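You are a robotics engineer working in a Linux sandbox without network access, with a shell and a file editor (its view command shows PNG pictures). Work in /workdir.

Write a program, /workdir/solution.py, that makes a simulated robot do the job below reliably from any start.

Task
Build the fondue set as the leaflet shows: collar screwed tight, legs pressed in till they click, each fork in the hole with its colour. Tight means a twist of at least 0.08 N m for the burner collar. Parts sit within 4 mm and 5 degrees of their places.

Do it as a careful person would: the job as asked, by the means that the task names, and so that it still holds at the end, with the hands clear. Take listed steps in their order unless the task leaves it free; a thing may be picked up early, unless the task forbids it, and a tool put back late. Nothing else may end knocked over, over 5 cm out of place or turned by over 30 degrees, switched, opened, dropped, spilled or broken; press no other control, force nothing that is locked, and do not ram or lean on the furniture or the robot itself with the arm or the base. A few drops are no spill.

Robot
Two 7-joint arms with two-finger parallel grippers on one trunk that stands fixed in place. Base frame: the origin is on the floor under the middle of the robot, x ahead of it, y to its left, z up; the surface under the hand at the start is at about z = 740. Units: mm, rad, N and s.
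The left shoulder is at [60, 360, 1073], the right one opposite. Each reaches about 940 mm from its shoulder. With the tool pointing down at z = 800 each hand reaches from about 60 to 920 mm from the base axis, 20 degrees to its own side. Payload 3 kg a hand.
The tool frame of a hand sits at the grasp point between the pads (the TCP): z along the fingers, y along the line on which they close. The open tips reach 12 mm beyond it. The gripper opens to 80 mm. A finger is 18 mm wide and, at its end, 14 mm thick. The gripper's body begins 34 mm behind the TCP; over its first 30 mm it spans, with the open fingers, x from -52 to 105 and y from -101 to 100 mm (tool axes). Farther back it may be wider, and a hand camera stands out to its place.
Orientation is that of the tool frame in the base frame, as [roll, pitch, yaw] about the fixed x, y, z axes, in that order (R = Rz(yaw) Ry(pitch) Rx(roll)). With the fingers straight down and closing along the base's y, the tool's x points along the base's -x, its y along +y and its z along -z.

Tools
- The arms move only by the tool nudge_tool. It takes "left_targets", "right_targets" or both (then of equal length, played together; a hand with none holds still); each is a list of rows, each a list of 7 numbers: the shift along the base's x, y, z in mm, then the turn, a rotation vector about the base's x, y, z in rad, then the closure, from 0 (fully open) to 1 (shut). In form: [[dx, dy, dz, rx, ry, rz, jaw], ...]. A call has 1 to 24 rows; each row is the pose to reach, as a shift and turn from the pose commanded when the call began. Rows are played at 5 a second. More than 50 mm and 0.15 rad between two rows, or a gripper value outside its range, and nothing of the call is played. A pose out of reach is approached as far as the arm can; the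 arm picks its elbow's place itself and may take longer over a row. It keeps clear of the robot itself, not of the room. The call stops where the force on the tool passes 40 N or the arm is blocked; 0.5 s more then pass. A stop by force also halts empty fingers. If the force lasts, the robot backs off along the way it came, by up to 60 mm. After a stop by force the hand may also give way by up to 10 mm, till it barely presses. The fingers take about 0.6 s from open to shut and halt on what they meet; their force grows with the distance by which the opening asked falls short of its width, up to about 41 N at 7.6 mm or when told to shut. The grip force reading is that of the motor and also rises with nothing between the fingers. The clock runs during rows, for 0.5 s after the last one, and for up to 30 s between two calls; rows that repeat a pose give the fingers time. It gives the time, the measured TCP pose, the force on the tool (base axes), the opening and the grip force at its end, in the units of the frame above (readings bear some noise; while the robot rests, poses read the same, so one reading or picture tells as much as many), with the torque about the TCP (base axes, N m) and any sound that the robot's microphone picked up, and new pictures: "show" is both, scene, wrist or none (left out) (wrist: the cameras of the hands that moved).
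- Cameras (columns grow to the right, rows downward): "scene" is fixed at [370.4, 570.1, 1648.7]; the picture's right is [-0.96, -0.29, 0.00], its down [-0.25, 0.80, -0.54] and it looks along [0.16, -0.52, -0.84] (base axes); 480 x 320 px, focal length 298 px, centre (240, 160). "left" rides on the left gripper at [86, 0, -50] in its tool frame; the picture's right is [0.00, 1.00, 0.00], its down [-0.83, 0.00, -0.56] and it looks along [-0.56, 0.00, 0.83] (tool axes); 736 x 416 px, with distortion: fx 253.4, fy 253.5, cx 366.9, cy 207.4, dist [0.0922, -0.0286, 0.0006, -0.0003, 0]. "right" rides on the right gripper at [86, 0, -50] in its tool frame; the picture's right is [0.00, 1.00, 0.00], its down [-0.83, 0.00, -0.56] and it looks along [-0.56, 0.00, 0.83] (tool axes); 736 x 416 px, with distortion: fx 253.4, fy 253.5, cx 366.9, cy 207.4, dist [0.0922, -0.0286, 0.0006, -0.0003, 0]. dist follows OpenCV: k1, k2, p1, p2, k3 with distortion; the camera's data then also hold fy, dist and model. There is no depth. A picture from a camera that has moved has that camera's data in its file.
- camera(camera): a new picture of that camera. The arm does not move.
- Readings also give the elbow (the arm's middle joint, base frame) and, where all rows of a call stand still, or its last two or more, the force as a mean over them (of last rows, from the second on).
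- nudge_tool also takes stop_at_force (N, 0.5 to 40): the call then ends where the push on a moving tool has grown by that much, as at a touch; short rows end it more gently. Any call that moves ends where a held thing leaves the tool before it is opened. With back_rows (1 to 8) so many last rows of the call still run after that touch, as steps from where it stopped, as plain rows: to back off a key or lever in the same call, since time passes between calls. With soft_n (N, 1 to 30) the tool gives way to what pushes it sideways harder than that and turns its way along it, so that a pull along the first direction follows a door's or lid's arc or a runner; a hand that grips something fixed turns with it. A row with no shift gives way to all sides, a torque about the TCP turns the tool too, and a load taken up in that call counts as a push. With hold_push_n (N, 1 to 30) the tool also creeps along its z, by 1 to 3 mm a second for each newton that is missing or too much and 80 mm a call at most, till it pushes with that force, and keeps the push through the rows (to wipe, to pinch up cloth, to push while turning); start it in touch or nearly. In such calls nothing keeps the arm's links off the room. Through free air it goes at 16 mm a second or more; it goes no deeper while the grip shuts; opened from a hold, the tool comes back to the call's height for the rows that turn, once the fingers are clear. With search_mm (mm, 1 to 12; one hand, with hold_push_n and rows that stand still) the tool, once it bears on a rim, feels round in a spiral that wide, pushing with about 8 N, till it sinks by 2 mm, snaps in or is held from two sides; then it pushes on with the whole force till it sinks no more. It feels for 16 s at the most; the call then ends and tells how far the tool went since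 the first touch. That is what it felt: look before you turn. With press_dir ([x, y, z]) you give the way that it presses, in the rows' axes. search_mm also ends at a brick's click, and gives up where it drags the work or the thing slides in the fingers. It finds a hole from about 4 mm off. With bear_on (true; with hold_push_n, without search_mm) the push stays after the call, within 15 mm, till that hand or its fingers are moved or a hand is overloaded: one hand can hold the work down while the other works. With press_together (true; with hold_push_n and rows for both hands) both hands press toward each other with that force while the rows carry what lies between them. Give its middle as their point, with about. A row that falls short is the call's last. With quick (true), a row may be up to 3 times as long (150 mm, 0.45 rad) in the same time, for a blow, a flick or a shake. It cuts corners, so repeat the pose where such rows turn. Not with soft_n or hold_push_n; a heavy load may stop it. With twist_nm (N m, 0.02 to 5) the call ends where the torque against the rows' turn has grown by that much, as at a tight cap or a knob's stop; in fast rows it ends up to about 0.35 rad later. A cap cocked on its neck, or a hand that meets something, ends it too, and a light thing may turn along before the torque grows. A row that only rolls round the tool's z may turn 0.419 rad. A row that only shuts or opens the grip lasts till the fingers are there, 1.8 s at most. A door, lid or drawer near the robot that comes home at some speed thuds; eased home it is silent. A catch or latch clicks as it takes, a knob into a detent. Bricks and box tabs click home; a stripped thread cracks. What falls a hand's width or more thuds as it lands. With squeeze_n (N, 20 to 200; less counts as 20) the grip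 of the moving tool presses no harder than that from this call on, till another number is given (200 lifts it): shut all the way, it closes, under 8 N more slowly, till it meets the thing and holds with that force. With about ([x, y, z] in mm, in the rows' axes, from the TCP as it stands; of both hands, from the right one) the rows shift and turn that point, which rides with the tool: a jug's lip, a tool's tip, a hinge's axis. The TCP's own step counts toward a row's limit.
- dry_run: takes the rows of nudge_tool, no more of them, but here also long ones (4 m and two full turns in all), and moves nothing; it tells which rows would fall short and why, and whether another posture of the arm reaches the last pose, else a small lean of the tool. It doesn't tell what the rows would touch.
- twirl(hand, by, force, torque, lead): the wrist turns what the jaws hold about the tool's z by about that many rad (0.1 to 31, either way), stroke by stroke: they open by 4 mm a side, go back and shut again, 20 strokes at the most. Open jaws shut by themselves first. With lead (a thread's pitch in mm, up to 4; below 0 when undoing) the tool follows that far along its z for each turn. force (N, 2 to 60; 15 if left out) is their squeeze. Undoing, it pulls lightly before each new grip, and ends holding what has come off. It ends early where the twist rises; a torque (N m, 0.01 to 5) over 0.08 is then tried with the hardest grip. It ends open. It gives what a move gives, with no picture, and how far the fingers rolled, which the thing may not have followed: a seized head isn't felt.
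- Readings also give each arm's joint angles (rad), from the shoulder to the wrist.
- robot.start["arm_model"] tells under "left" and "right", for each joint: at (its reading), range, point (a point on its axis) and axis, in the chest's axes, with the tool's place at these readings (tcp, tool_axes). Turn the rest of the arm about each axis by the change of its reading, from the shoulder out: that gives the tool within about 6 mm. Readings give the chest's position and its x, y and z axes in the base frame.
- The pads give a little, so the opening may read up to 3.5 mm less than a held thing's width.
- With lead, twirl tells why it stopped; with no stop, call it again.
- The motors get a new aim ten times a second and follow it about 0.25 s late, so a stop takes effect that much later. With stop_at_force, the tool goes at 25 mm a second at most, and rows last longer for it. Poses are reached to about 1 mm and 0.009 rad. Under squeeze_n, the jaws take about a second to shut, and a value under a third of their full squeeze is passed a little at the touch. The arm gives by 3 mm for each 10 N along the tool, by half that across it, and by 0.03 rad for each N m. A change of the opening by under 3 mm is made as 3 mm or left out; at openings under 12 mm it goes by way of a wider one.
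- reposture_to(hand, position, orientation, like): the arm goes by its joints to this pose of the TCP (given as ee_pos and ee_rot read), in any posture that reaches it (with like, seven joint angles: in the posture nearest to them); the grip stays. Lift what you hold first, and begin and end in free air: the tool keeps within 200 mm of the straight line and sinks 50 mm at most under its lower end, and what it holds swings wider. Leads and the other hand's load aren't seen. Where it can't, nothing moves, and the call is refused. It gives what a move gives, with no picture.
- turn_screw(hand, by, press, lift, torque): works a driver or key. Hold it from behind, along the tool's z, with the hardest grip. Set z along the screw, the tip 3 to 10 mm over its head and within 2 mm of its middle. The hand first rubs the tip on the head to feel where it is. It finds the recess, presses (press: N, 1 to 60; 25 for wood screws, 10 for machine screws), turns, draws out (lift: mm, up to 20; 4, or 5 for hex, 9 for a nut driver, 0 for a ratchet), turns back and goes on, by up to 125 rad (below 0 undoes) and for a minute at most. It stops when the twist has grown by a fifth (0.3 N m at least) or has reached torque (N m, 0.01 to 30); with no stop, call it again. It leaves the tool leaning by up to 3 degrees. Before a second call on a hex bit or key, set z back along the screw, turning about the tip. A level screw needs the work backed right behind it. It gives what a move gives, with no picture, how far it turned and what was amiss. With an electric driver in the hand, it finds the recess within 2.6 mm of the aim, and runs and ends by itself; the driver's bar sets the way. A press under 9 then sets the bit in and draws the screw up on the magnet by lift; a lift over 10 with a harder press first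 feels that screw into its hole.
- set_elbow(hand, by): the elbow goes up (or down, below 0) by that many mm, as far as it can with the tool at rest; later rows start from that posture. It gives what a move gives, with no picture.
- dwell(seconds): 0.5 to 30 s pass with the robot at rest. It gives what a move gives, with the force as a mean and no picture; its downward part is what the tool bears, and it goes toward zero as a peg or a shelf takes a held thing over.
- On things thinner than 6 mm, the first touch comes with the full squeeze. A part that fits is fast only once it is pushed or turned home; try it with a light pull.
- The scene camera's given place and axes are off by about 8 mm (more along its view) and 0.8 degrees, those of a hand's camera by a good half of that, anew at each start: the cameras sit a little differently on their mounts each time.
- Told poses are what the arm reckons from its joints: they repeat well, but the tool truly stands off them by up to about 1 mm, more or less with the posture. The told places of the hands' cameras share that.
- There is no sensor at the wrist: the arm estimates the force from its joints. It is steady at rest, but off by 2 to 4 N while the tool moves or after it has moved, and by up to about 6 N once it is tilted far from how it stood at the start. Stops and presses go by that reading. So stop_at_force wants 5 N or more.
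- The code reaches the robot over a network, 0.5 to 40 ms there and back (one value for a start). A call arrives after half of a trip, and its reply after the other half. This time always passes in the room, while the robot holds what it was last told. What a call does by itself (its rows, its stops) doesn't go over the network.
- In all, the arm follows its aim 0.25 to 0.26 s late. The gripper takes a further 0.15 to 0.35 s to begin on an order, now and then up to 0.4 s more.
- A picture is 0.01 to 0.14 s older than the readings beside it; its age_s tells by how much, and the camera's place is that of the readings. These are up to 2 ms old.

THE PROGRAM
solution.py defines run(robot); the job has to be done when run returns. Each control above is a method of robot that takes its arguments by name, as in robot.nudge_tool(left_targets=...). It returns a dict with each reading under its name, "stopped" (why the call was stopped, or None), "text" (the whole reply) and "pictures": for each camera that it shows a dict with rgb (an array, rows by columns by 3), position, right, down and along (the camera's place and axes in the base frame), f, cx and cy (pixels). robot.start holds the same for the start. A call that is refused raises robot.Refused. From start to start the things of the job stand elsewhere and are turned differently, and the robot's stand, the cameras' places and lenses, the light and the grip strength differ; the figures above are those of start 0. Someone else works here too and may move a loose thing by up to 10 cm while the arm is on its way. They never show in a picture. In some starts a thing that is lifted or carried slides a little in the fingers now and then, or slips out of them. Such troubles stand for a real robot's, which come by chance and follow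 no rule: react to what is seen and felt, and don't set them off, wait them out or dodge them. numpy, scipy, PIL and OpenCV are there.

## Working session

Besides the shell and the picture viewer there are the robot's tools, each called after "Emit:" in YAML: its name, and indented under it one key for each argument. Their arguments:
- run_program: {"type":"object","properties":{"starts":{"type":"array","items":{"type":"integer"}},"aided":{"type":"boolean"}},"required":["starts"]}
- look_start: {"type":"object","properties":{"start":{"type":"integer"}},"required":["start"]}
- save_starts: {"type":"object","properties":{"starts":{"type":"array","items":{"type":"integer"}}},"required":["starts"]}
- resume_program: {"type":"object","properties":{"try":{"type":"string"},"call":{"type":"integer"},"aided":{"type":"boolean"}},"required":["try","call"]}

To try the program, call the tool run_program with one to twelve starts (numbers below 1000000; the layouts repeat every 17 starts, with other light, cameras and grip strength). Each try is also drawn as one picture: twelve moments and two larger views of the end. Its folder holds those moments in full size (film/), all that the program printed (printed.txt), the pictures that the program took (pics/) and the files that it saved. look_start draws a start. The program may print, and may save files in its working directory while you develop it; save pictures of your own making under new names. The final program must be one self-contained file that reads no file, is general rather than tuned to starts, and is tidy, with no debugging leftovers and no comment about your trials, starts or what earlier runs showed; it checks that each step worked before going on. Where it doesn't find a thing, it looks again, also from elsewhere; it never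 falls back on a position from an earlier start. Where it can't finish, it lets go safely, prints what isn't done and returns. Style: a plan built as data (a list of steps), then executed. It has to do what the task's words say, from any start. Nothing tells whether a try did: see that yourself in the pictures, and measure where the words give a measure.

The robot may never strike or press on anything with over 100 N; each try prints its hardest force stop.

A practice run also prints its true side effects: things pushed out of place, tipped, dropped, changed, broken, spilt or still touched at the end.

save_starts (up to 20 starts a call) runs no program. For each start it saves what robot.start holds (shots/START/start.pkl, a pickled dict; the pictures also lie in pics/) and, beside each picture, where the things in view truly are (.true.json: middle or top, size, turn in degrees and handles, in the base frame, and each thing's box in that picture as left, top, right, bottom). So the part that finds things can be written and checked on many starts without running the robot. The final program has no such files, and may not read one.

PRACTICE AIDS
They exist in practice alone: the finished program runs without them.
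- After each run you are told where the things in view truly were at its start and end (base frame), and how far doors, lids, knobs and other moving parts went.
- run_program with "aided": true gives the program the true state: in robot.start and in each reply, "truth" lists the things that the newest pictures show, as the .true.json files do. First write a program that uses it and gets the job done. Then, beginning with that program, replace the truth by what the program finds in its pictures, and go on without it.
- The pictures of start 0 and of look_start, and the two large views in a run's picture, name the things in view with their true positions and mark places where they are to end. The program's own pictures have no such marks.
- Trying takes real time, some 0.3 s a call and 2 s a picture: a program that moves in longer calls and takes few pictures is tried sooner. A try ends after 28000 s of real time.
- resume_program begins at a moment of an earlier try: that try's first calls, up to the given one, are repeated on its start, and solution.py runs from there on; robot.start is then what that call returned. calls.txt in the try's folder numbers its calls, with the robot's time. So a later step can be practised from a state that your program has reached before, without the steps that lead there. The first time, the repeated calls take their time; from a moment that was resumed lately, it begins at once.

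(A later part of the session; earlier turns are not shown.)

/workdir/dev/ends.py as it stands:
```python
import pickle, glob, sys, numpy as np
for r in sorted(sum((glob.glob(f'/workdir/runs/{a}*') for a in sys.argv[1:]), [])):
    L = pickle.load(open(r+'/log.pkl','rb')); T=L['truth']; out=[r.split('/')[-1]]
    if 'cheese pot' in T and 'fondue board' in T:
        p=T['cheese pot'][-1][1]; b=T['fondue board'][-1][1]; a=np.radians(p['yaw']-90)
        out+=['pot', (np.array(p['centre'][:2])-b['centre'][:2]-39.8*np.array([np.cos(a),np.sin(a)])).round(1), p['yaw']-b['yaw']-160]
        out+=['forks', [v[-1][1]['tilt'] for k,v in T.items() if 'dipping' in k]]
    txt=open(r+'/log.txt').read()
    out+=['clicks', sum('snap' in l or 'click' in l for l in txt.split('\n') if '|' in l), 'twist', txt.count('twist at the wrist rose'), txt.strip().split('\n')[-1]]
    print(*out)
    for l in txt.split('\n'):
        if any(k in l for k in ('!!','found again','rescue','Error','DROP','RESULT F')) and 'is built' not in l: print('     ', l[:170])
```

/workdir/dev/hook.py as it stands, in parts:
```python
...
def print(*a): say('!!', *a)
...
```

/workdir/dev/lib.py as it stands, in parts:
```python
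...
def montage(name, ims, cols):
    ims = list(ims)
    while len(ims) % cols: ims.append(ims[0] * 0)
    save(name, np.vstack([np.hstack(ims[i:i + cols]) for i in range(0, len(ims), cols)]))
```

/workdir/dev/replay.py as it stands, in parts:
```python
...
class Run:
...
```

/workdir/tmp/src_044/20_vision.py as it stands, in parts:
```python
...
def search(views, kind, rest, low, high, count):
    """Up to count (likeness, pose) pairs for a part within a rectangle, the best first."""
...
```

```bash
cd /workdir; grep -v '    fit' runs/044_start132/log.txt | cut -c1-230 | awk '{k=$0; sub(/^\[[0-9]+\]/,"",k); if (k!=p) print; p=k}' | tail -32; grep -H '!!' runs/044_*/log.txt | cut -c10-150 | uniq | grep -v 'start125\|start134\|start132'; python3 dev/ends.py 044
```

```text
[730]   set down at [610. 140. 748.]
[739]    l {'stop_at_force': 6} [518.  140.1 757.4] F [0.1 1.  0. ] op 10.4 | stopped in row 6 
[741]   pick left [610. 140. 748.] cost 1.7 grip [ 10.   0. 200.] z [-0.96  0.   -0.28] q [ 0.68  0.24 -0.25  2.52 -0.4   0.15  0.82]
[749]   picked: op 10.7 F [0.4 0.7 0.5] M [0.06 0.15 0.02]
[751]   insert
[761]   GRIP changed [-0.4   0.06  0.48] [-0.    2.33 -0.  ] op 10.4
[766]   inserted at [ 2.88 -2.35  2.73] F [ 1.2 -1.2 -2.9]
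[779] === 17 green fork t=1392 real=1768
[779]   pick left [544. 201. 761.] cost 1.4 grip [  4.   0. 204.] z [-0.96  0.   -0.28] q [ 0.91  0.05 -0.59  2.75 -0.75  0.13  1.16]
[789]   picked: op 10.7 F [-0.4  0.7 -1.3] M [-0.19  0.11  0.15]
[791]   insert
[807]   inserted at [ 3.06 -2.9   2.19] F [ 1.   0.  -1.8]
[820] === 18 yellow fork t=1465 real=1870
[820]   pick left [527. 369. 762.] cost 0.9 grip [  4.   0. 138.] z [-0.96  0.   -0.28] q [ 0.12  0.07 -0.16  2.78 -0.18  0.02  0.23]
[830]   picked: op 10.7 F [-0.4  0.5  0.2] M [0.   0.17 0.2 ]
[832]   insert
[846]   inserted at [ 4.67 -2.59  2.63] F [ 1.   0.4 -1.2]
[859] === 19 red fork t=1538 real=1985
[859]   pick left [538. 269. 761.] cost 0.4 grip [  4.   0. 138.] z [-0.96  0.   -0.28] q [ 0.55  0.12 -0.38  2.69 -0.41  0.07  0.66]
[868]   picked: op 10.7 F [-0.4 -0.6  0. ] M [ 0.14 -0.07 -0.02]
[870]   insert
[872]    l {} [500.9 222.3 898.6] F [-1.3  0.7  0.1] op 0.0 | heard: thud / stopped in row 15 (left hand): the held thing left the tool; the commanded pose is now the measured one
[873] !! Mishap with the red fork: it slipped out of the fingers.
[881]     fallen red fork 2 160 0.31 [580. 203. 752.] 88 (0.9, [579.0, 203.0, 751.0], 90)
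[884]     fallen red fork 3 30 0.30 [580. 203. 752.] 90 (1.0, [579.0, 203.0, 751.0], 90)
[884]   found again red fork [579.7 202.6 751.6] lean 90 board [-76. 293. -15.] (1.0, [579.0, 203.0, 751.0], 90)
[884]   rescue red fork
[884] !! Mishap with the red fork: no hand can take it.
[884]   rescue red fork
[884] !! Mishap with the red fork: no hand can take it.
[884] !! Stopped, because no hand can take it. Not done: stand each fork in the hole of its colour; look the set over
[888] END rss=325 t=1614 real=2076
start124/log.txt:[163] !! Mishap with the snuffer: it is not where it was.
start124/log.txt:[835] !! Mishap with the red fork: it slipped out of the fingers.
start124/log.txt:[911] !! The fondue set is built.
start126/log.txt:[890] !! The fondue set is built.
start127/log.txt:[152] !! Mishap with the snuffer: it slipped out of the fingers.
start127/log.txt:[530] !! Mishap with the purple fork: it slipped out of the fingers.
start127/log.txt:[936] !! The fondue set is built.
start128/log.txt:[76] !! Mishap with the burner bowl: it is not where it was.
start128/log.txt:[880] !! The fondue set is built.
start129/log.txt:[836] !! The fondue set is built.
start130/log.txt:[121] !! Mishap with the fuel cup: it slipped out of the fingers.
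start130/log.txt:[589] !! Mishap with the pickle bowl: it does not go in.
start130/log.txt:[652] !! Mishap with the pickle bowl: it slipped out of the fingers.
start130/log.txt:[1048] !! The fondue set is built.
start131/log.txt:[852] !! The fondue set is built.
start133/log.txt:[108] !! Mishap with the fuel cup: it is not where it was.
start133/log.txt:[895] !! The fondue set is built.
start135/log.txt:[819] !! The fondue set is built.
044_start124 pot [-0.2  1.3] 1.0 forks [2, 2, 2, 2, 2, 2] clicks 4 twist 2 [915] END rss=356 t=1646 real=2099
      [163] !! Mishap with the snuffer: it is not where it was.
      [178]   found again snuffer [453.7  12.5 753.5] lean 0 board [-197.   -3.  -13.] (1.0, [453.0, 12.0, 753.0], 0)
      [835] !! Mishap with the red fork: it slipped out of the fingers.
      [848]   found again red fork [611.5 356.3 760.9] lean 91 board [-49. 345.  -5.] (1.2, [612.0, 356.0, 762.0], 92)
044_start125 pot [ 168.1 -431.8] -221.0 forks [90, 90, 90, 90, 90, 90] clicks 4 twist 2 [455] END rss=348 t=873 real=1017
      [316] !! Mishap with the pot ring: it slipped out of the fingers.
      [452] !! Mishap with the pot ring: the pot ring cannot be found.
      [452] !! Stopped, because the pot ring cannot be found. Not done: lay the ring on the legs; set the pot on the middle of the ring; set the pickle bowls into the board; se
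044_start126 pot [-0.2  2.3] 1.0 forks [2, 3, 2, 3, 3, 5] clicks 4 twist 2 [893] END rss=343 t=1632 real=2093
044_start127 pot [-0.4 -0.4] 0.0 forks [2, 2, 4, 2, 2, 4] clicks 4 twist 2 [939] END rss=311 t=1694 real=2162
      [152] !! Mishap with the snuffer: it slipped out of the fingers.
      [167]   found again snuffer [448.9 -95.2 753.3] lean 0 board [-214.   54.  -13.] (0.4, [449.0, -95.0, 753.0], 0)
      [530] !! Mishap with the purple fork: it slipped out of the fingers.
      [543]   found again purple fork [786.8 136.6 746.6] lean 90 board [124. 287. -19.] (0.8, [787.0, 137.0, 746.0], 90)
044_start128 pot [-0.4  0.6] 0.0 forks [2, 2, 2, 3, 4, 2] clicks 4 twist 2 [885] END rss=332 t=1611 real=2049
      [76] !! Mishap with the burner bowl: it is not where it was.
      [95]   found again burner bowl [ 381.8 -307.   753.7] lean 0 board [-162. -317.  -13.] (0.7, [382.0, -307.0, 753.0], 0)
044_start129 pot [-0.1 -0.4] 1.0 forks [2, 1, 3, 5, 4, 3] clicks 4 twist 2 [840] END rss=335 t=1508 real=1918
044_start130 pot [0.6 0.6] 0.0 forks [3, 2, 2, 3, 3, 3] clicks 4 twist 2 [1051] END rss=323 t=1911 real=2580
      [121] !! Mishap with the fuel cup: it slipped out of the fingers.
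      [133]   found again fuel cup [ 489.9 -236.3  759.3] lean 7 board [-170. -143.   -7.] (3.5, [491.0, -236.0, 756.0], 0)
      [589] !! Mishap with the pickle bowl: it does not go in.
      [652] !! Mishap with the pickle bowl: it slipped out of the fingers.
      [665]   found again pickle bowl [816.8  44.5 761.2] lean 0 board [157. 140.  -4.] (0.9, [816.0, 44.0, 761.0], 0)
044_start131 pot [0.8 0.3] 0.0 forks [2, 2, 2, 2, 4, 3] clicks 4 twist 2 [855] END rss=324 t=1548 real=1942
044_start132 pot [0.1 1.3] -1.0 forks [90, 2, 2, 2, 2, 3] clicks 4 twist 2 [888] END rss=325 t=1614 real=2076
      [578] !! Mishap with the purple fork: it slipped out of the fingers.
      [594]   found again purple fork [621.5 149.2 747.6] lean 90 board [-38. 237. -19.] (2.1, [623.0, 149.0, 746.0], 90)
      [873] !! Mishap with the red fork: it slipped out of the fingers.
      [884]   found again red fork [579.7 202.6 751.6] lean 90 board [-76. 293. -15.] (1.0, [579.0, 203.0, 751.0], 90)
      [884]   rescue red fork
      [884] !! Mishap with the red fork: no hand can take it.
      [884]   rescue red fork
      [884] !! Mishap with the red fork: no hand can take it.
      [884] !! Stopped, because no hand can take it. Not done: stand each fork in the hole of its colour; look the set over
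044_start133 pot [ 0.4 -0.4] 0.0 forks [3, 3, 3, 3, 3, 4] clicks 4 twist 2 [898] END rss=338 t=1636 real=2104
      [108] !! Mishap with the fuel cup: it is not where it was.
      [123]   found again fuel cup [ 499.3 -297.   756.9] lean 0 board [-122. -240.  -10.] (1.9, [501.0, -297.0, 756.0], 0)
044_start134 pot [ 230.1 -358.4] -144.0 forks [90, 90, 90, 90, 90, 90] clicks 1 twist 2 [343] END rss=324 t=674 real=839
      [319] !! Mishap with the stand leg: it needs a better grip.
      [322] !! Mishap with the stand leg: it is not where it was.
      [336]   found again stand leg [ 738.2 -139.3  772.9] lean 89 board [78. -7.  7.] None
      [336]   rescue stand leg
      [336] !! Mishap with the stand leg: no hand can take it.
      [336]   rescue stand leg
      [336] !! Mishap with the stand leg: no hand can take it.
      [336]   rescue stand leg
      [336] !! Mishap with the stand leg: no hand can take it.
      [336]   rescue stand leg
      [336] !! Mishap with the stand leg: no hand can take it.
      [336] !! Stopped, because no hand can take it. Not done: press the legs in; see that the snuffer still sits; lay the ring on the legs; set the pot on the middle of the ri
044_start135 pot [-0.2  1.3] -1.0 forks [2, 2, 2, 2, 3, 3] clicks 4 twist 2 [822] END rss=324 t=1476 real=1937
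```

```bash
cd /workdir/dev; cat > t76.py <<'E'
from replay import *
ims = []
for name, ns in (('044_start125', (326, 329)), ('044_start134', (332, 336)), ('044_start132', (881, 884))):
    R = Run(name)
    for n in ns:
        im = cv2.imread(R.pics[n])[::-1, ::-1, ::-1]; ims.append(np.ascontiguousarray(im))
montage('a', ims, 2)
E
python3 t76.py; cat drops.py; grep 'fit' ../runs/044_start134/log.txt | awk -F'[][]' '$2>=279 && $2<=322' | cut -c1-150
```

```text
import random
_rng = random.Random(); DROP = dict(rows=None, arm=None)
CHANCE = {'stand leg': 1, 'pot ring': 1, 'cheese pot': .7}; LIFT = .5; LAST = 'cheese pot'
_done = set()
def _arm_drop(r, sc, th, h):
    DROP.update(rows=None)
    if th not in _done and DROP.get('on'):
        _done.add(th)
        if _rng.random() < CHANCE.get(th.kind.name, 0): DROP.update(rows=2 if _rng.random() < LIFT else _rng.randint(7, 20), arm=h.arm)
_wrap('take_hold', None, _arm_drop)
_wrap('line_up', lambda *a: DROP.update(rows=None))
_call = Arm.call
def _c(arm, control, **k):
    key = arm.name + '_targets'
    if DROP['rows'] is not None and arm is DROP['arm'] and arm.held and key in k and len(k) == 1:
        rows = k[key]
        if DROP['rows'] < len(rows):
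            n, DROP['rows'] = DROP['rows'], None; jaw = max(0, 1 - (arm.opening + 6) / 80)
            rows = (rows + [rows[-1]] * 3)[:min(n + 3, 24)]; rows = rows[:n] + [r[:6] + [jaw] for r in rows[n:]]
            th = arm.held; arm.readings.update(arm.robot.nudge_tool(**{key: rows})); arm.readings.update(arm.robot.nudge_tool(**{key: [[0] * 6 + [jaw]] * 3}))
            say('DROP', th.kind.name, 'at', spot(arm.pose).round())
            r = arm.stay(5); return dict(r, stopped='injected')
        DROP['rows'] -= len(rows)
    return _call(arm, control, **k)
Arm.call = _c
def dev_run(robot):
    sc = Scene(robot); survey(sc); failed = set()
    NEED = {CUP: BURNER, COLLAR: CUP, SNUFFER: COLLAR, RING: LEG, POT: RING, **dict.fromkeys(FORKS.values(), RAIL)}
    for step in PLAN[1:-1]:
        DROP['on'] = step.action is build_in
        if step.action is bring_near: continue
        if step.action is not build_in: step.action(sc, step.fittings); continue
        for f in step.fittings:
            if NEED.get(f.kind) in failed: failed.add(f.kind); continue
            th = nearest([t for t in sc.things if not getattr(t, 'dead', 0)], f.kind, f.goal(sc))
            try: persist(sc, put_in, th, f, attempts=7); say('RESULT ok', f.kind.name)
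            except Trouble as e:
                say('RESULT FAILED', f.kind.name, e); failed.add(f.kind); th.dead = True
                for t in sc.things: t.lost = False
                withdraw(sc)
        if f.kind.name == LAST: break
    withdraw(sc)
[280]     fit stand leg x1 0.62 d [-0.05 -0.31  0.09] [ 0.   0.1 -0.1]
[280]     fit stand leg x2 0.63 d [0.02 0.14 0.11] [-0.  0. -0.]
[283]     fit stand leg x1 0.43 d [0.05 0.06 0.18] [0.2 0.  0. ]
[283]     fit stand leg x1 0.56 d [-0.13  0.02 -0.13] [0.2 0.3 1.2]
[283]     fit pickle bowl x1 -1.00 d [0. 0. 0.] [0. 0. 0.]
[283]     fit stand leg x1 0.48 d [-0.19  0.    0.  ] [ 0.  0. -0.]
[283]     fit stand leg x1 0.46 d [-0.1   0.32  0.05] [ 0.  0. -0.]
[286]     fit stand leg x1 0.67 d [ 0.07  0.17 -0.04] [0.1 0.  0. ]
[286]     fit stand leg x1 0.67 d [ 0.66  0.16 -0.47] [ 0.  -0.1  0.8]
[286]     fit board x1 0.71 d [ 0.14  0.16 -0.26] [-0. -0. -0.]
[286]     fit base x1 0.71 d [ 0.   -0.   -0.07] [-0. -0.  0.]
[288]     fit stand leg x1 0.66 d [ 0.05  0.09 -0.05] [ 0.1 -0.   0. ]
[288]     fit stand leg x1 0.67 d [-0.59  0.06  0.52] [-0.2 -0.2  0.2]
[288]     fit board x1 0.71 d [-0.05  0.3   0.06] [ 0. -0. -0.]
[288]     fit base x1 0.71 d [-0.    0.02  0.02] [ 0. -0.  0.]
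[298]     fit stand leg x2 0.65 d [ 0.7  -0.01 -0.37] [-0.7  0.2 -0.1]
[298]     fit stand leg x2 0.66 d [ 0.18 -0.05 -1.52] [-0.6  0.8 -1.1]
[298]     fit board x1 0.71 d [ 0.24 -0.09  0.01] [-0. -0.  0.]
[298]     fit base x2 0.69 d [-0.05 -0.08  0.  ] [ 0. -0.  0.]
[306]     fit stand leg x3 0.63 d [ 0.45 -0.13 -0.38] [-0.8  0.7 -0.1]
[306]     fit stand leg x3 0.63 d [-0.16 -0.01 -1.13] [-0.2  0.2 -0.4]
[306]     fit board x1 0.71 d [-0.2  -0.17 -0.04] [ 0.  -0.   0.1]
[306]     fit base x3 0.67 d [-0.02 -0.12  0.01] [0.1 0.  0. ]
[311]     fit stand leg x3 0.64 d [ 0.04 -0.14 -0.29] [-0.1  0.1 -0. ]
[311]     fit stand leg x3 0.64 d [-0.3  -0.09 -0.49] [ 0.3  0.2 -0.2]
[311]     fit board x1 0.70 d [-0.48  0.13  0.12] [ 0.1  0.1 -0. ]
[311]     fit base x3 0.68 d [ 0.01 -0.13  0.01] [ 0. -0.  0.]
[322]     fit stand leg x1 0.30 d [ 0.67 -0.73 -0.03] [-0. -0.  0.]
```

View /workdir/tmp/a.png

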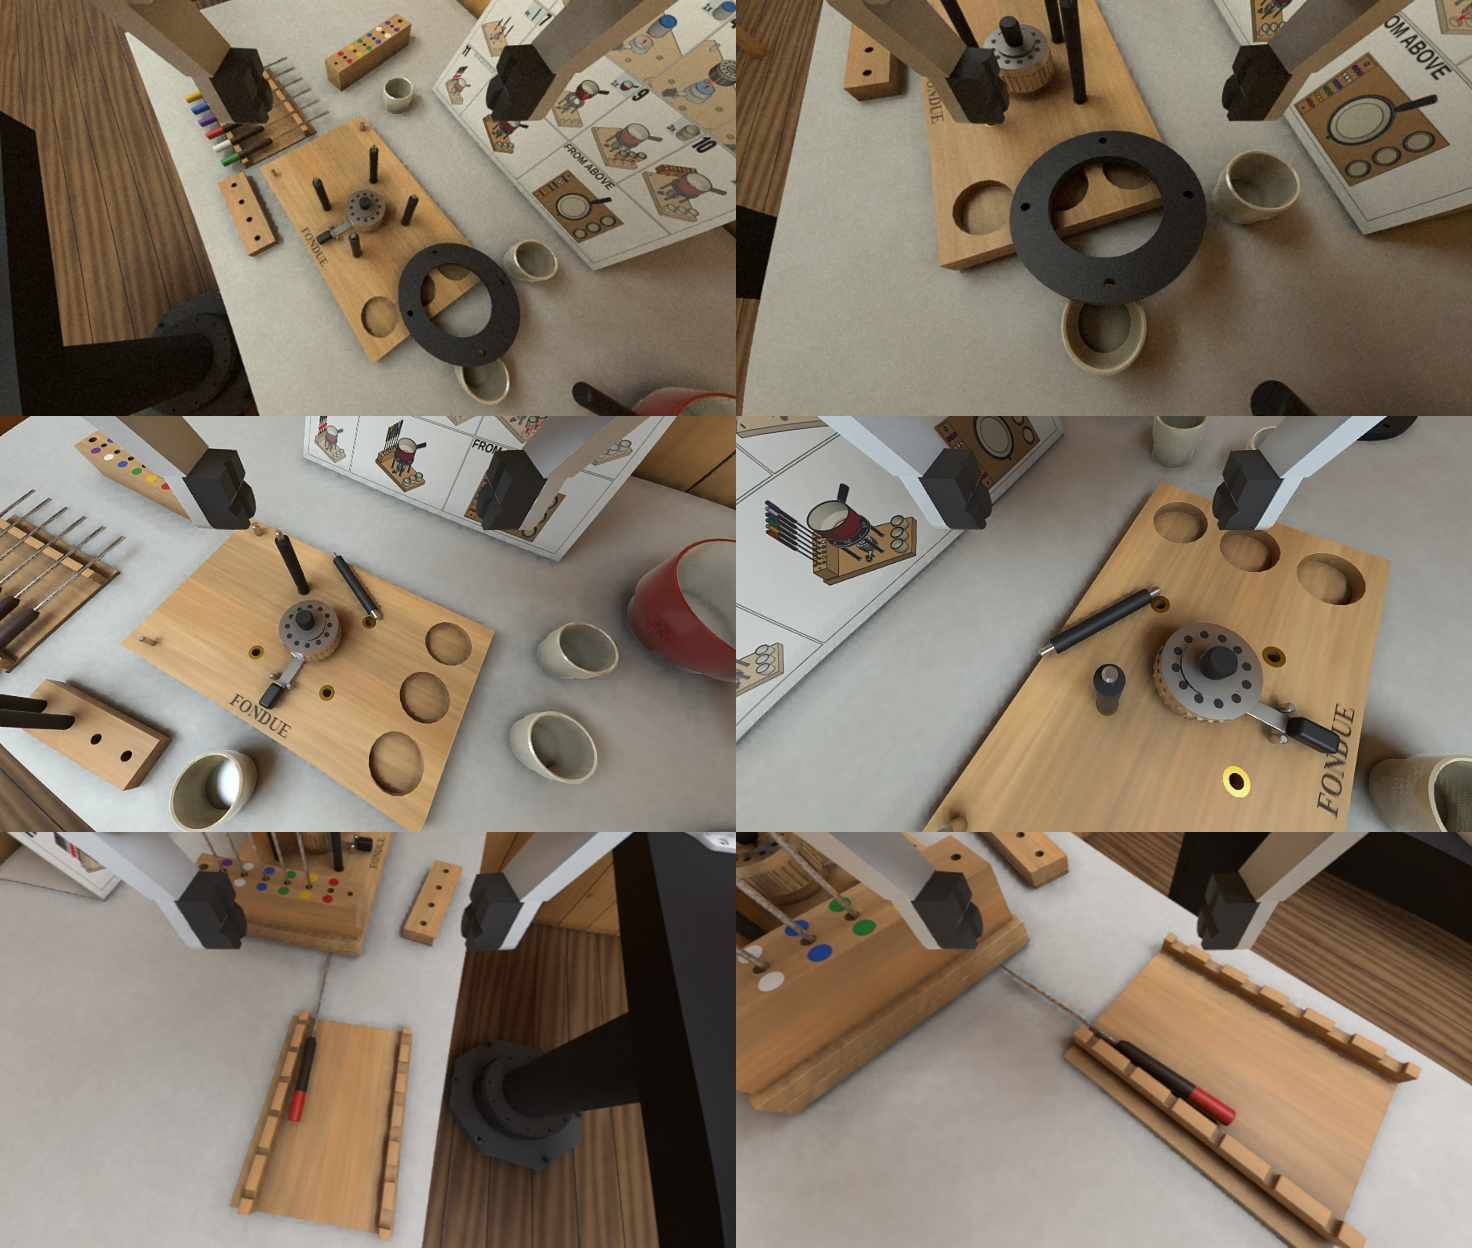

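```bash
cd /workdir; python3 - <<'E'
import glob, re, collections
rows = []
for f in sorted(glob.glob('runs/0[2-4]*/log.txt')):
    L = [l for l in open(f) if ' fit ' not in l]
    inj = any('DROP' in l for l in L)
    for i, l in enumerate(L):
        m = re.search(r'!! (?:Mishap with the |mishap: )(.*?)[:,] it slipped', l) or re.search(r'!! (.*?)slipped', l)
        if not m: continue
        rest = []
        for k in L[i + 1:]:
            if '===' in k or 'slipped' in k or 'END' in k: break
            if '!!' in k or 'RESULT' in k: rest.append(re.sub(r'.*?!! (Mishap with the [^:]*: )?', '', k.strip())[:34])
        fa = next((k for k in L[i + 1:i + 25] if 'found again' in k), '')
        lean = re.search(r'lean (\d+)', fa)
        rows.append((f[5:-8], inj, m.group(1).split()[-1] if m.group(1).split() else '?', lean and int(lean.group(1)), list(dict.fromkeys(rest))))
c = collections.Counter((r[1], r[2]) for r in rows); print(sorted(c.items()))
for r in rows:
    bad = [x for x in r[4] if 'is built' not in x and 'RESULT ok' not in x]
    if bad and r[0] >= '028': print(r[0], 'inj' if r[1] else '', r[2], r[3], bad)
E
```

```text
[((False, 'bowl'), 2), ((False, 'cup'), 1), ((False, 'fork'), 26), ((False, 'it'), 19), ((False, 'pot'), 2), ((False, 'rail'), 5), ((False, 'ring'), 3), ((False, 'snuffer'), 1), ((True, 'it'), 59)]
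031_start45  it 0 ['mishap: it does not sit right', 'Stopped, because it does not sit r']
035_start100  fork 86 ['it is not where it was.', 'it does not go in.']
040_start102  rail None ['the fork rail cannot be found.']
040_start109  rail 0 ['it is not where it was.']
043_start109  fork 89 ['no hand can take it.']
044_start125  ring None ['the pot ring cannot be found.', 'Stopped, because the pot ring cann']
044_start132  fork 90 ['no hand can take it.', 'Stopped, because no hand can take ']
```

```bash
cd /workdir; grep -l DROP runs/*/log.txt | tr '\n' ' '; echo; grep -h 'RESULT' runs/*/log.txt | sed 's/^\[[0-9]*\] //' | sed 's/\(red\|yellow\|green\|blue\|white\|purple\) fork/fork/g' | cut -c1-70 | sort | uniq -c; for f in $(grep -l 'slipped' runs/03[0-9]*/log.txt runs/04*/log.txt); do grep -q DROP $f || grep -B1 -H 'it slipped' $f | grep 'left the tool' | sed 's/runs.//; s/.log.txt//' | cut -c1-60 | tr '\n' ' '; done | fold -w 230 | head -30
```

```text
runs/025_start30/log.txt runs/025_start31/log.txt runs/025_start32/log.txt runs/025_start33/log.txt runs/026_start34/log.txt runs/026_start35/log.txt runs/026_start36/log.txt runs/026_start37/log.txt 
      1 RESULT FAILED cheese pot the cheese pot cannot be found
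      1 RESULT FAILED fork no hand can take it
      1 RESULT FAILED stand leg it does not go in
      3 RESULT FAILED stand leg no hand can take it
      1 RESULT FAILED stand leg the fingers met something
      2 RESULT FAILED stand leg the fingers missed it
      1 RESULT FAILED stand leg the left arm finds no way
      1 RESULT FAILED stand leg the stand leg cannot be found
      8 RESULT ok burner bowl
      8 RESULT ok burner collar
      2 RESULT ok cheese pot
     23 RESULT ok fork
      4 RESULT ok fork rail
      8 RESULT ok fuel cup
     12 RESULT ok pickle bowl
      3 RESULT ok pot ring
      8 RESULT ok snuffer
     23 RESULT ok stand leg
031_start45-[393]    r {} [ 685.5 -284.5  921. ] F [-1.1 -2. 032_start45-[187]    r {} [ 456.8 -483.1  789.4] F [-1.2 -0. 033_start50-[104]    r {} [ 643.1 -153.5  860.6] F [-0.4 -0. 033_start52-[334]    r {} [ 463.5 -439.5  852.8
] F [ 0.3 -0. 033_start62-[920]    l {} [519.3 348.8 800.2] F [ 0. -2. -1. 035_start100-[558]    l {} [715.5 304.8 790.9] F [0.6 0.7 0. 035_start89-[340]    r {} [ 478.3 -491.1  848.8] F [-1.1 -0. 035_start89-[388]    r {} [ 703.7
 -500.2  839.2] F [-3.2 -2. 035_start91-[586]    l {} [549.7 417.7 881.2] F [-1.3 -1.7   035_start92-[410]    r {} [ 816.6 -400.2  840.6] F [-0.5  0. 035_start93-[802]    r {} [ 502.3 -202.8  847.2] F [ 0.4 -0. 035_start95-[353]  
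  r {} [500.9  65.7 886.8] F [-1.8  1.3   035_start95-[583]    l {} [398.2 546.3 817.3] F [-1.6  0.9   037_start103-[71]    l {} [820.7 232.6 810.4] F [-0.2 -0.8   037_start103-[280]    l {} [470.4 529.7 898.1] F [-1.6  1.9  037_s
tart104-[401]    l {} [ 580.1  252.  1001.3] F [ 1.3  2 037_start108-[82]    l {} [854.5 254.6 813.1] F [1.3 1.3 0.1 037_start110-[286]    l {} [670.8 256.7 790.9] F [-0.9  1.8  037_start111-[433]    r {} [426.6 331.3 798.4] F [ 0
.9  0.7  038_start104-[198]    l {} [483.9 595.4 781.4] F [-0.3  0.5  038_start108-[89]    l {} [854.5 254.2 862.8] F [ 0.4  0.4 - 038_start108-[433]    l {} [518.2 149.6 804.8] F [-0.5  1.1  039_start102-[167]    l {} [488.9 289.
5 835.5] F [ 1.3 -0.5  039_start109-[402]    l {} [597.2 387.6 799.3] F [-0.4  0.   039_start110-[305]    l {} [ 681.2  202.  1164.6] F [-1.2  2 039_start112-[184]    l {} [454.7 538.4 877.2] F [ 1.2 -0.4  040_start102-[83]    l {
} [744.3 340.1 862.5] F [-0.8 -2.  - 040_start109-[95]    l {} [818.4 352.5 811.1] F [-0.7  1.3 - 040_start109-[451]    l {} [545.7 388.3 868.1] F [-0.5  0.6  040_start110-[308]    l {} [693.1 262.  879.8] F [-0.2  1.1  042_start1
11-[258]    l {} [508.9 572.6 790.2] F [ 0.  -0.2  043_start109-[222]    l {} [581.7 545.2 804.3] F [-0.1  1.8  043_start109-[252]    l {} [597.1 319.6 798. ] F [-0.2  0.   043_start110-[232]    l {} [686.1 399.  897.5] F [0.5 1.2
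 0. 043_start112-[281]    l {} [447.1 318.4 799. ] F [ 0.7 -0.1  043_start120-[121]    l {} [466.8 525.2 924.4] F [-0.9  0.6  044_start124-[834]    l {} [562.  359.  860.1] F [ 0.8 -0.3  044_start125-[315]    r {} [598.6 -68.8 917
.2] F [ 0.6 -0.1  044_start127-[151]    r {} [ 570.6 -128.1  834. ] F [ 0.4 -1 044_start127-[529]    l {} [739.  219.8 865.4] F [1.5 0.2 0. 044_start130-[120]    r {} [ 502.  -245.2  862.9] F [ 1.1 -1 044_start130-[651]    l {} [8
24.4  54.4 897.2] F [-1.7 -1.   044_start132-[577]    l {} [514.2 152.3 908.4] F [-0.2  1.6  044_start132-[872]    l {} [500.9 222.3 898.6] F [-1.3  0.7  
```

```bash
cd /workdir/dev; sed -n '281,323p' ../runs/044_start134/calls.txt | awk '{printf "%s:%s ", $1, substr($4,1,3)}'; python3 - <<'E'
from replay import *
R = Run('044_start134')
for n in range(281, 323):
    if n in R.log['reads']: r = R.log['reads'][n]; print(n, r['right_ee_pos'], np.degrees(r['right_ee_rot']).round(1), r['right_ft_force'], r['right_opening'])
for n, t in R.log['truth'].get('stand leg', []):
    if 280 < n < 325: print(n, t['centre'], t['tilt'])
E
ALL=1 C=4 S=360 python3 replay.py 044_start134 288:leg 298:leg 311:leg 322:leg
```

```text
281:nud 282:nud 283:cam 284:nud 285:nud 286:cam 287:nud 288:cam 289:nud 290:nud 291:nud 292:cam 293:nud 294:nud 295:nud 296:nud 297:nud 298:cam 299:nud 300:nud 301:nud 302:cam 303:nud 304:cam 305:nud 306:cam 307:nud 308:cam 309:cam 310:nud 311:cam 312:nud 313:nud 314:nud 315:nud 316:nud 317:nud 318:nud 319:nud 320:nud 321:nud 322:cam 323:nud 281 [476.8, -12.7, 828.7] [-179.8   -0.2 -100. ] [0.5, -0.7, 0.6] 12.9
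282 [475.8, -12.8, 863.6] [-179.7   -0.2 -100. ] [1.1, -0.4, 0.3] 11.8
284 [625.7, -116.2, 951.1] [ 179.5   -4.5 -111.4] [2.0, -0.2, 0.9] 11.8
285 [709.1, -174.9, 920.9] [ 179.5   -7.9 -117.8] [0.4, 0.2, -0.2] 11.8
287 [708.7, -173.4, 882.9] [ 179.5   -7.9 -117.8] [0.1, -0.2, 0.9] 11.8
289 [708.5, -173.5, 879.6] [ 179.5   -7.9 -117.8] [-0.3, -0.8, 0.0] 11.8
290 [709.3, -174.3, 860.7] [ 179.4   -7.9 -117.8] [0.4, 1.3, 1.9] 11.8
291 [709.2, -174.4, 879.6] [ 179.5   -7.9 -117.8] [0.7, 0.0, -1.1] 11.8
293 [709.1, -174.5, 879.5] [ 179.5   -7.9 -117.8] [0.9, -0.3, 1.0] 11.8
294 [709.2, -174.2, 879.7] [ 179.5   -7.9 -117.7] [2.6, -0.4, -0.1] 11.8
295 [709.2, -174.6, 879.7] [ 179.4   -7.9 -117.8] [1.6, -1.6, 0.4] 11.8
296 [709.1, -174.3, 879.6] [ 179.5   -7.9 -117.8] [2.0, 0.1, 0.4] 11.8
297 [709.1, -174.4, 879.5] [ 179.5   -7.9 -117.8] [2.1, 0.1, 0.3] 11.8
299 [709.1, -173.4, 879.3] [-180.    -7.4 -117.8] [1.8, 0.2, -1.0] 11.8
300 [709.3, -172.5, 860.5] [ 179.9   -8.  -117.8] [0.8, -0.5, 1.3] 11.8
301 [709.0, -172.9, 879.3] [-180.    -7.9 -117.8] [2.0, -0.5, -0.9] 11.8
303 [709.0, -172.9, 879.2] [-180.    -7.9 -117.8] [2.1, -0.4, -0.9] 11.8
305 [709.0, -172.9, 879.2] [-180.    -7.9 -117.8] [2.1, -0.5, -0.9] 11.8
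307 [709.0, -172.8, 881.8] [-179.2   -7.1 -117.9] [0.9, -0.5, 0.5] 11.8
310 [709.0, -172.8, 881.7] [-179.2   -7.1 -117.9] [1.0, -0.5, 0.4] 11.8
312 [709.3, -173.0, 878.5] [-178.6   -6.6 -118. ] [1.0, -0.2, -1.2] 11.8
313 [708.3, -172.3, 860.3] [-179.2   -7.1 -117.9] [1.6, 1.4, 0.5] 11.8
314 [708.3, -172.3, 860.3] [-179.2   -7.1 -117.9] [1.7, 1.2, 0.7] 24.1
315 [708.3, -172.6, 859.8] [-179.2   -7.2 -118. ] [0.6, 0.1, -0.9] 24.1
316 [708.1, -172.7, 860.4] [-179.2   -7.1 -117.9] [1.8, -0.1, 0.0] 24.1
317 [708.0, -172.3, 860.4] [-179.2   -7.1 -117.9] [1.6, 0.6, 1.4] 24.1
318 [708.2, -172.6, 860.4] [-179.2   -7.1 -117.9] [1.7, 1.2, 0.4] 24.1
319 [708.2, -172.7, 919.3] [-179.2   -7.1 -117.9] [1.5, 0.9, 0.5] 24.1
320 [708.2, -172.7, 919.2] [-179.2   -7.1 -117.9] [1.5, 0.9, 0.4] 27.0
321 [705.5, -177.6, 934.9] [ 179.6   13.9 -134.1] [0.9, 0.4, 0.3] 27.0
```

View /workdir/tmp/a.png

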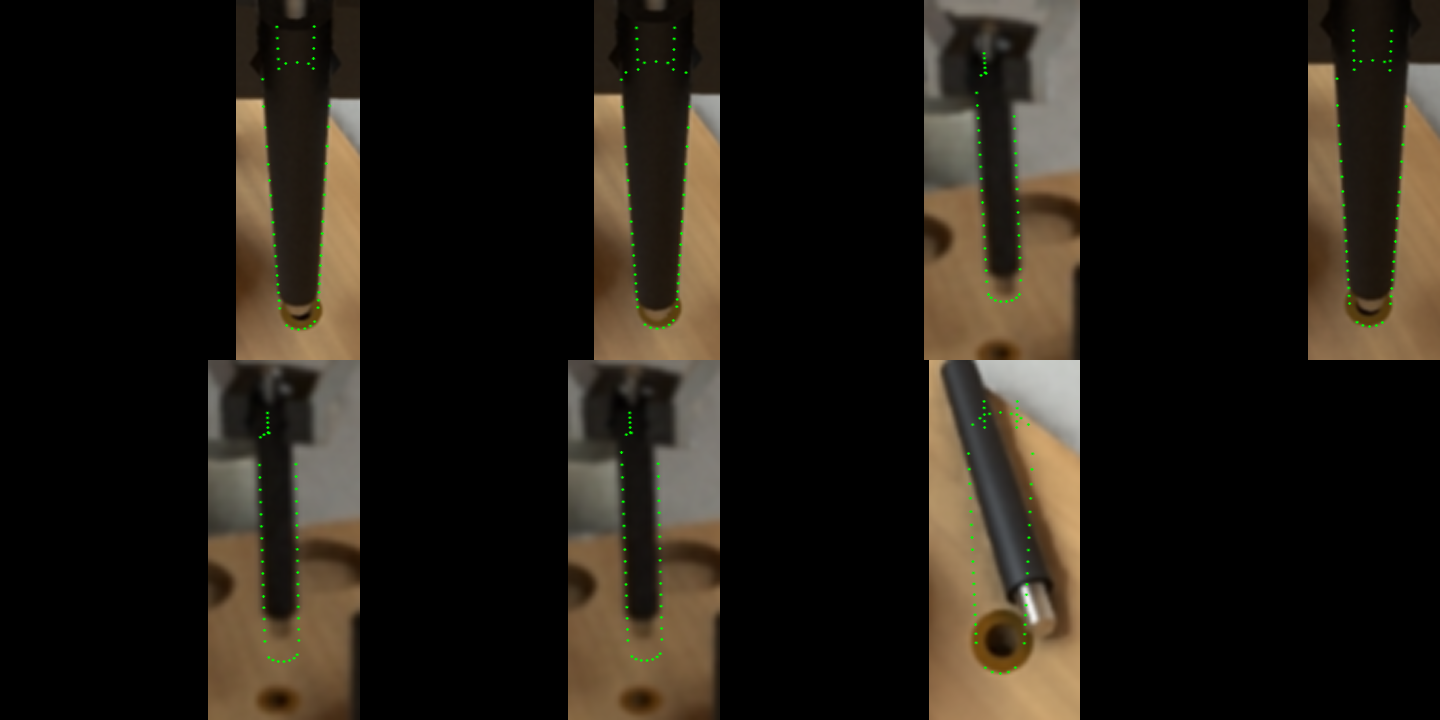

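```bash
cd /workdir; ls; wc -l src/*.py; ls runs | tail -20; ls dev
```

```text
__pycache__
dev
pics
runs
shots
solution.py
src
start0
tmp
   118 src/00_head.py
   204 src/10_parts.py
   367 src/20_vision.py
   204 src/30_arm.py
   344 src/40_scene.py
   228 src/50_grips.py
   134 src/55_fallen.py
   238 src/60_skills.py
   354 src/70_job.py
  2191 total
043_start111
043_start112
043_start113
043_start119
043_start120
043_start121
043_start122
043_start123
044_start124
044_start125
044_start126
044_start127
044_start128
044_start129
044_start130
044_start131
044_start132
044_start133
044_start134
044_start135
base0.py
build.sh
cal0.pkl
cals.pkl
cam0.py
creep.py
creep2.py
creep3.py
drops.py
e1.py
e2.py
e3.py
e4.py
e5.py
ed.py
ends.py
fake.py
fk2.py
fk3.py
fk4.py
fk5.py
fk6.py
fk7.py
fk8.py
forks.py
from.py
g1.py
g2.py
g3.py
g4.py
gaps.py
guard.py
hook.py
lib.py
m1.py
m2.py
m3.py
m4.py
m5.py
meas.py
merits.py
moves.py
pos.pkl
rel.py
replay.py
resume.sh
show.sh
t1.py
t10.py
t11.py
t12.py
t13.py
t14.py
t15.py
t16.py
t17.py
t18.py
t19.py
t2.py
t20.py
t21.py
t22.py
t23.py
t24.py
t25.py
t26.py
t27.py
t28.py
t29.py
t3.py
t30.py
t31.py
t32.py
t33.py
t34.py
t35.py
t36.py
t37.py
t38.py
t39.py
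t4.py
t40.py
t41.py
t42.py
t43.py
t5.py
t50.py
t51.py
t52.py
t53.py
t54.py
t55.py
t6.py
t60.py
t61.py
t62.py
t7.py
t70.py
t71.py
t72.py
t73.py
t74.py
t75.py
t76.py
t8.py
t9.py
tl.py
tr.py
v1.py
v2.py
v3.py
x1.py
x2.py
x3.py
x_corner.py
x_creep.py
x_fork.py
x_pot.py
```

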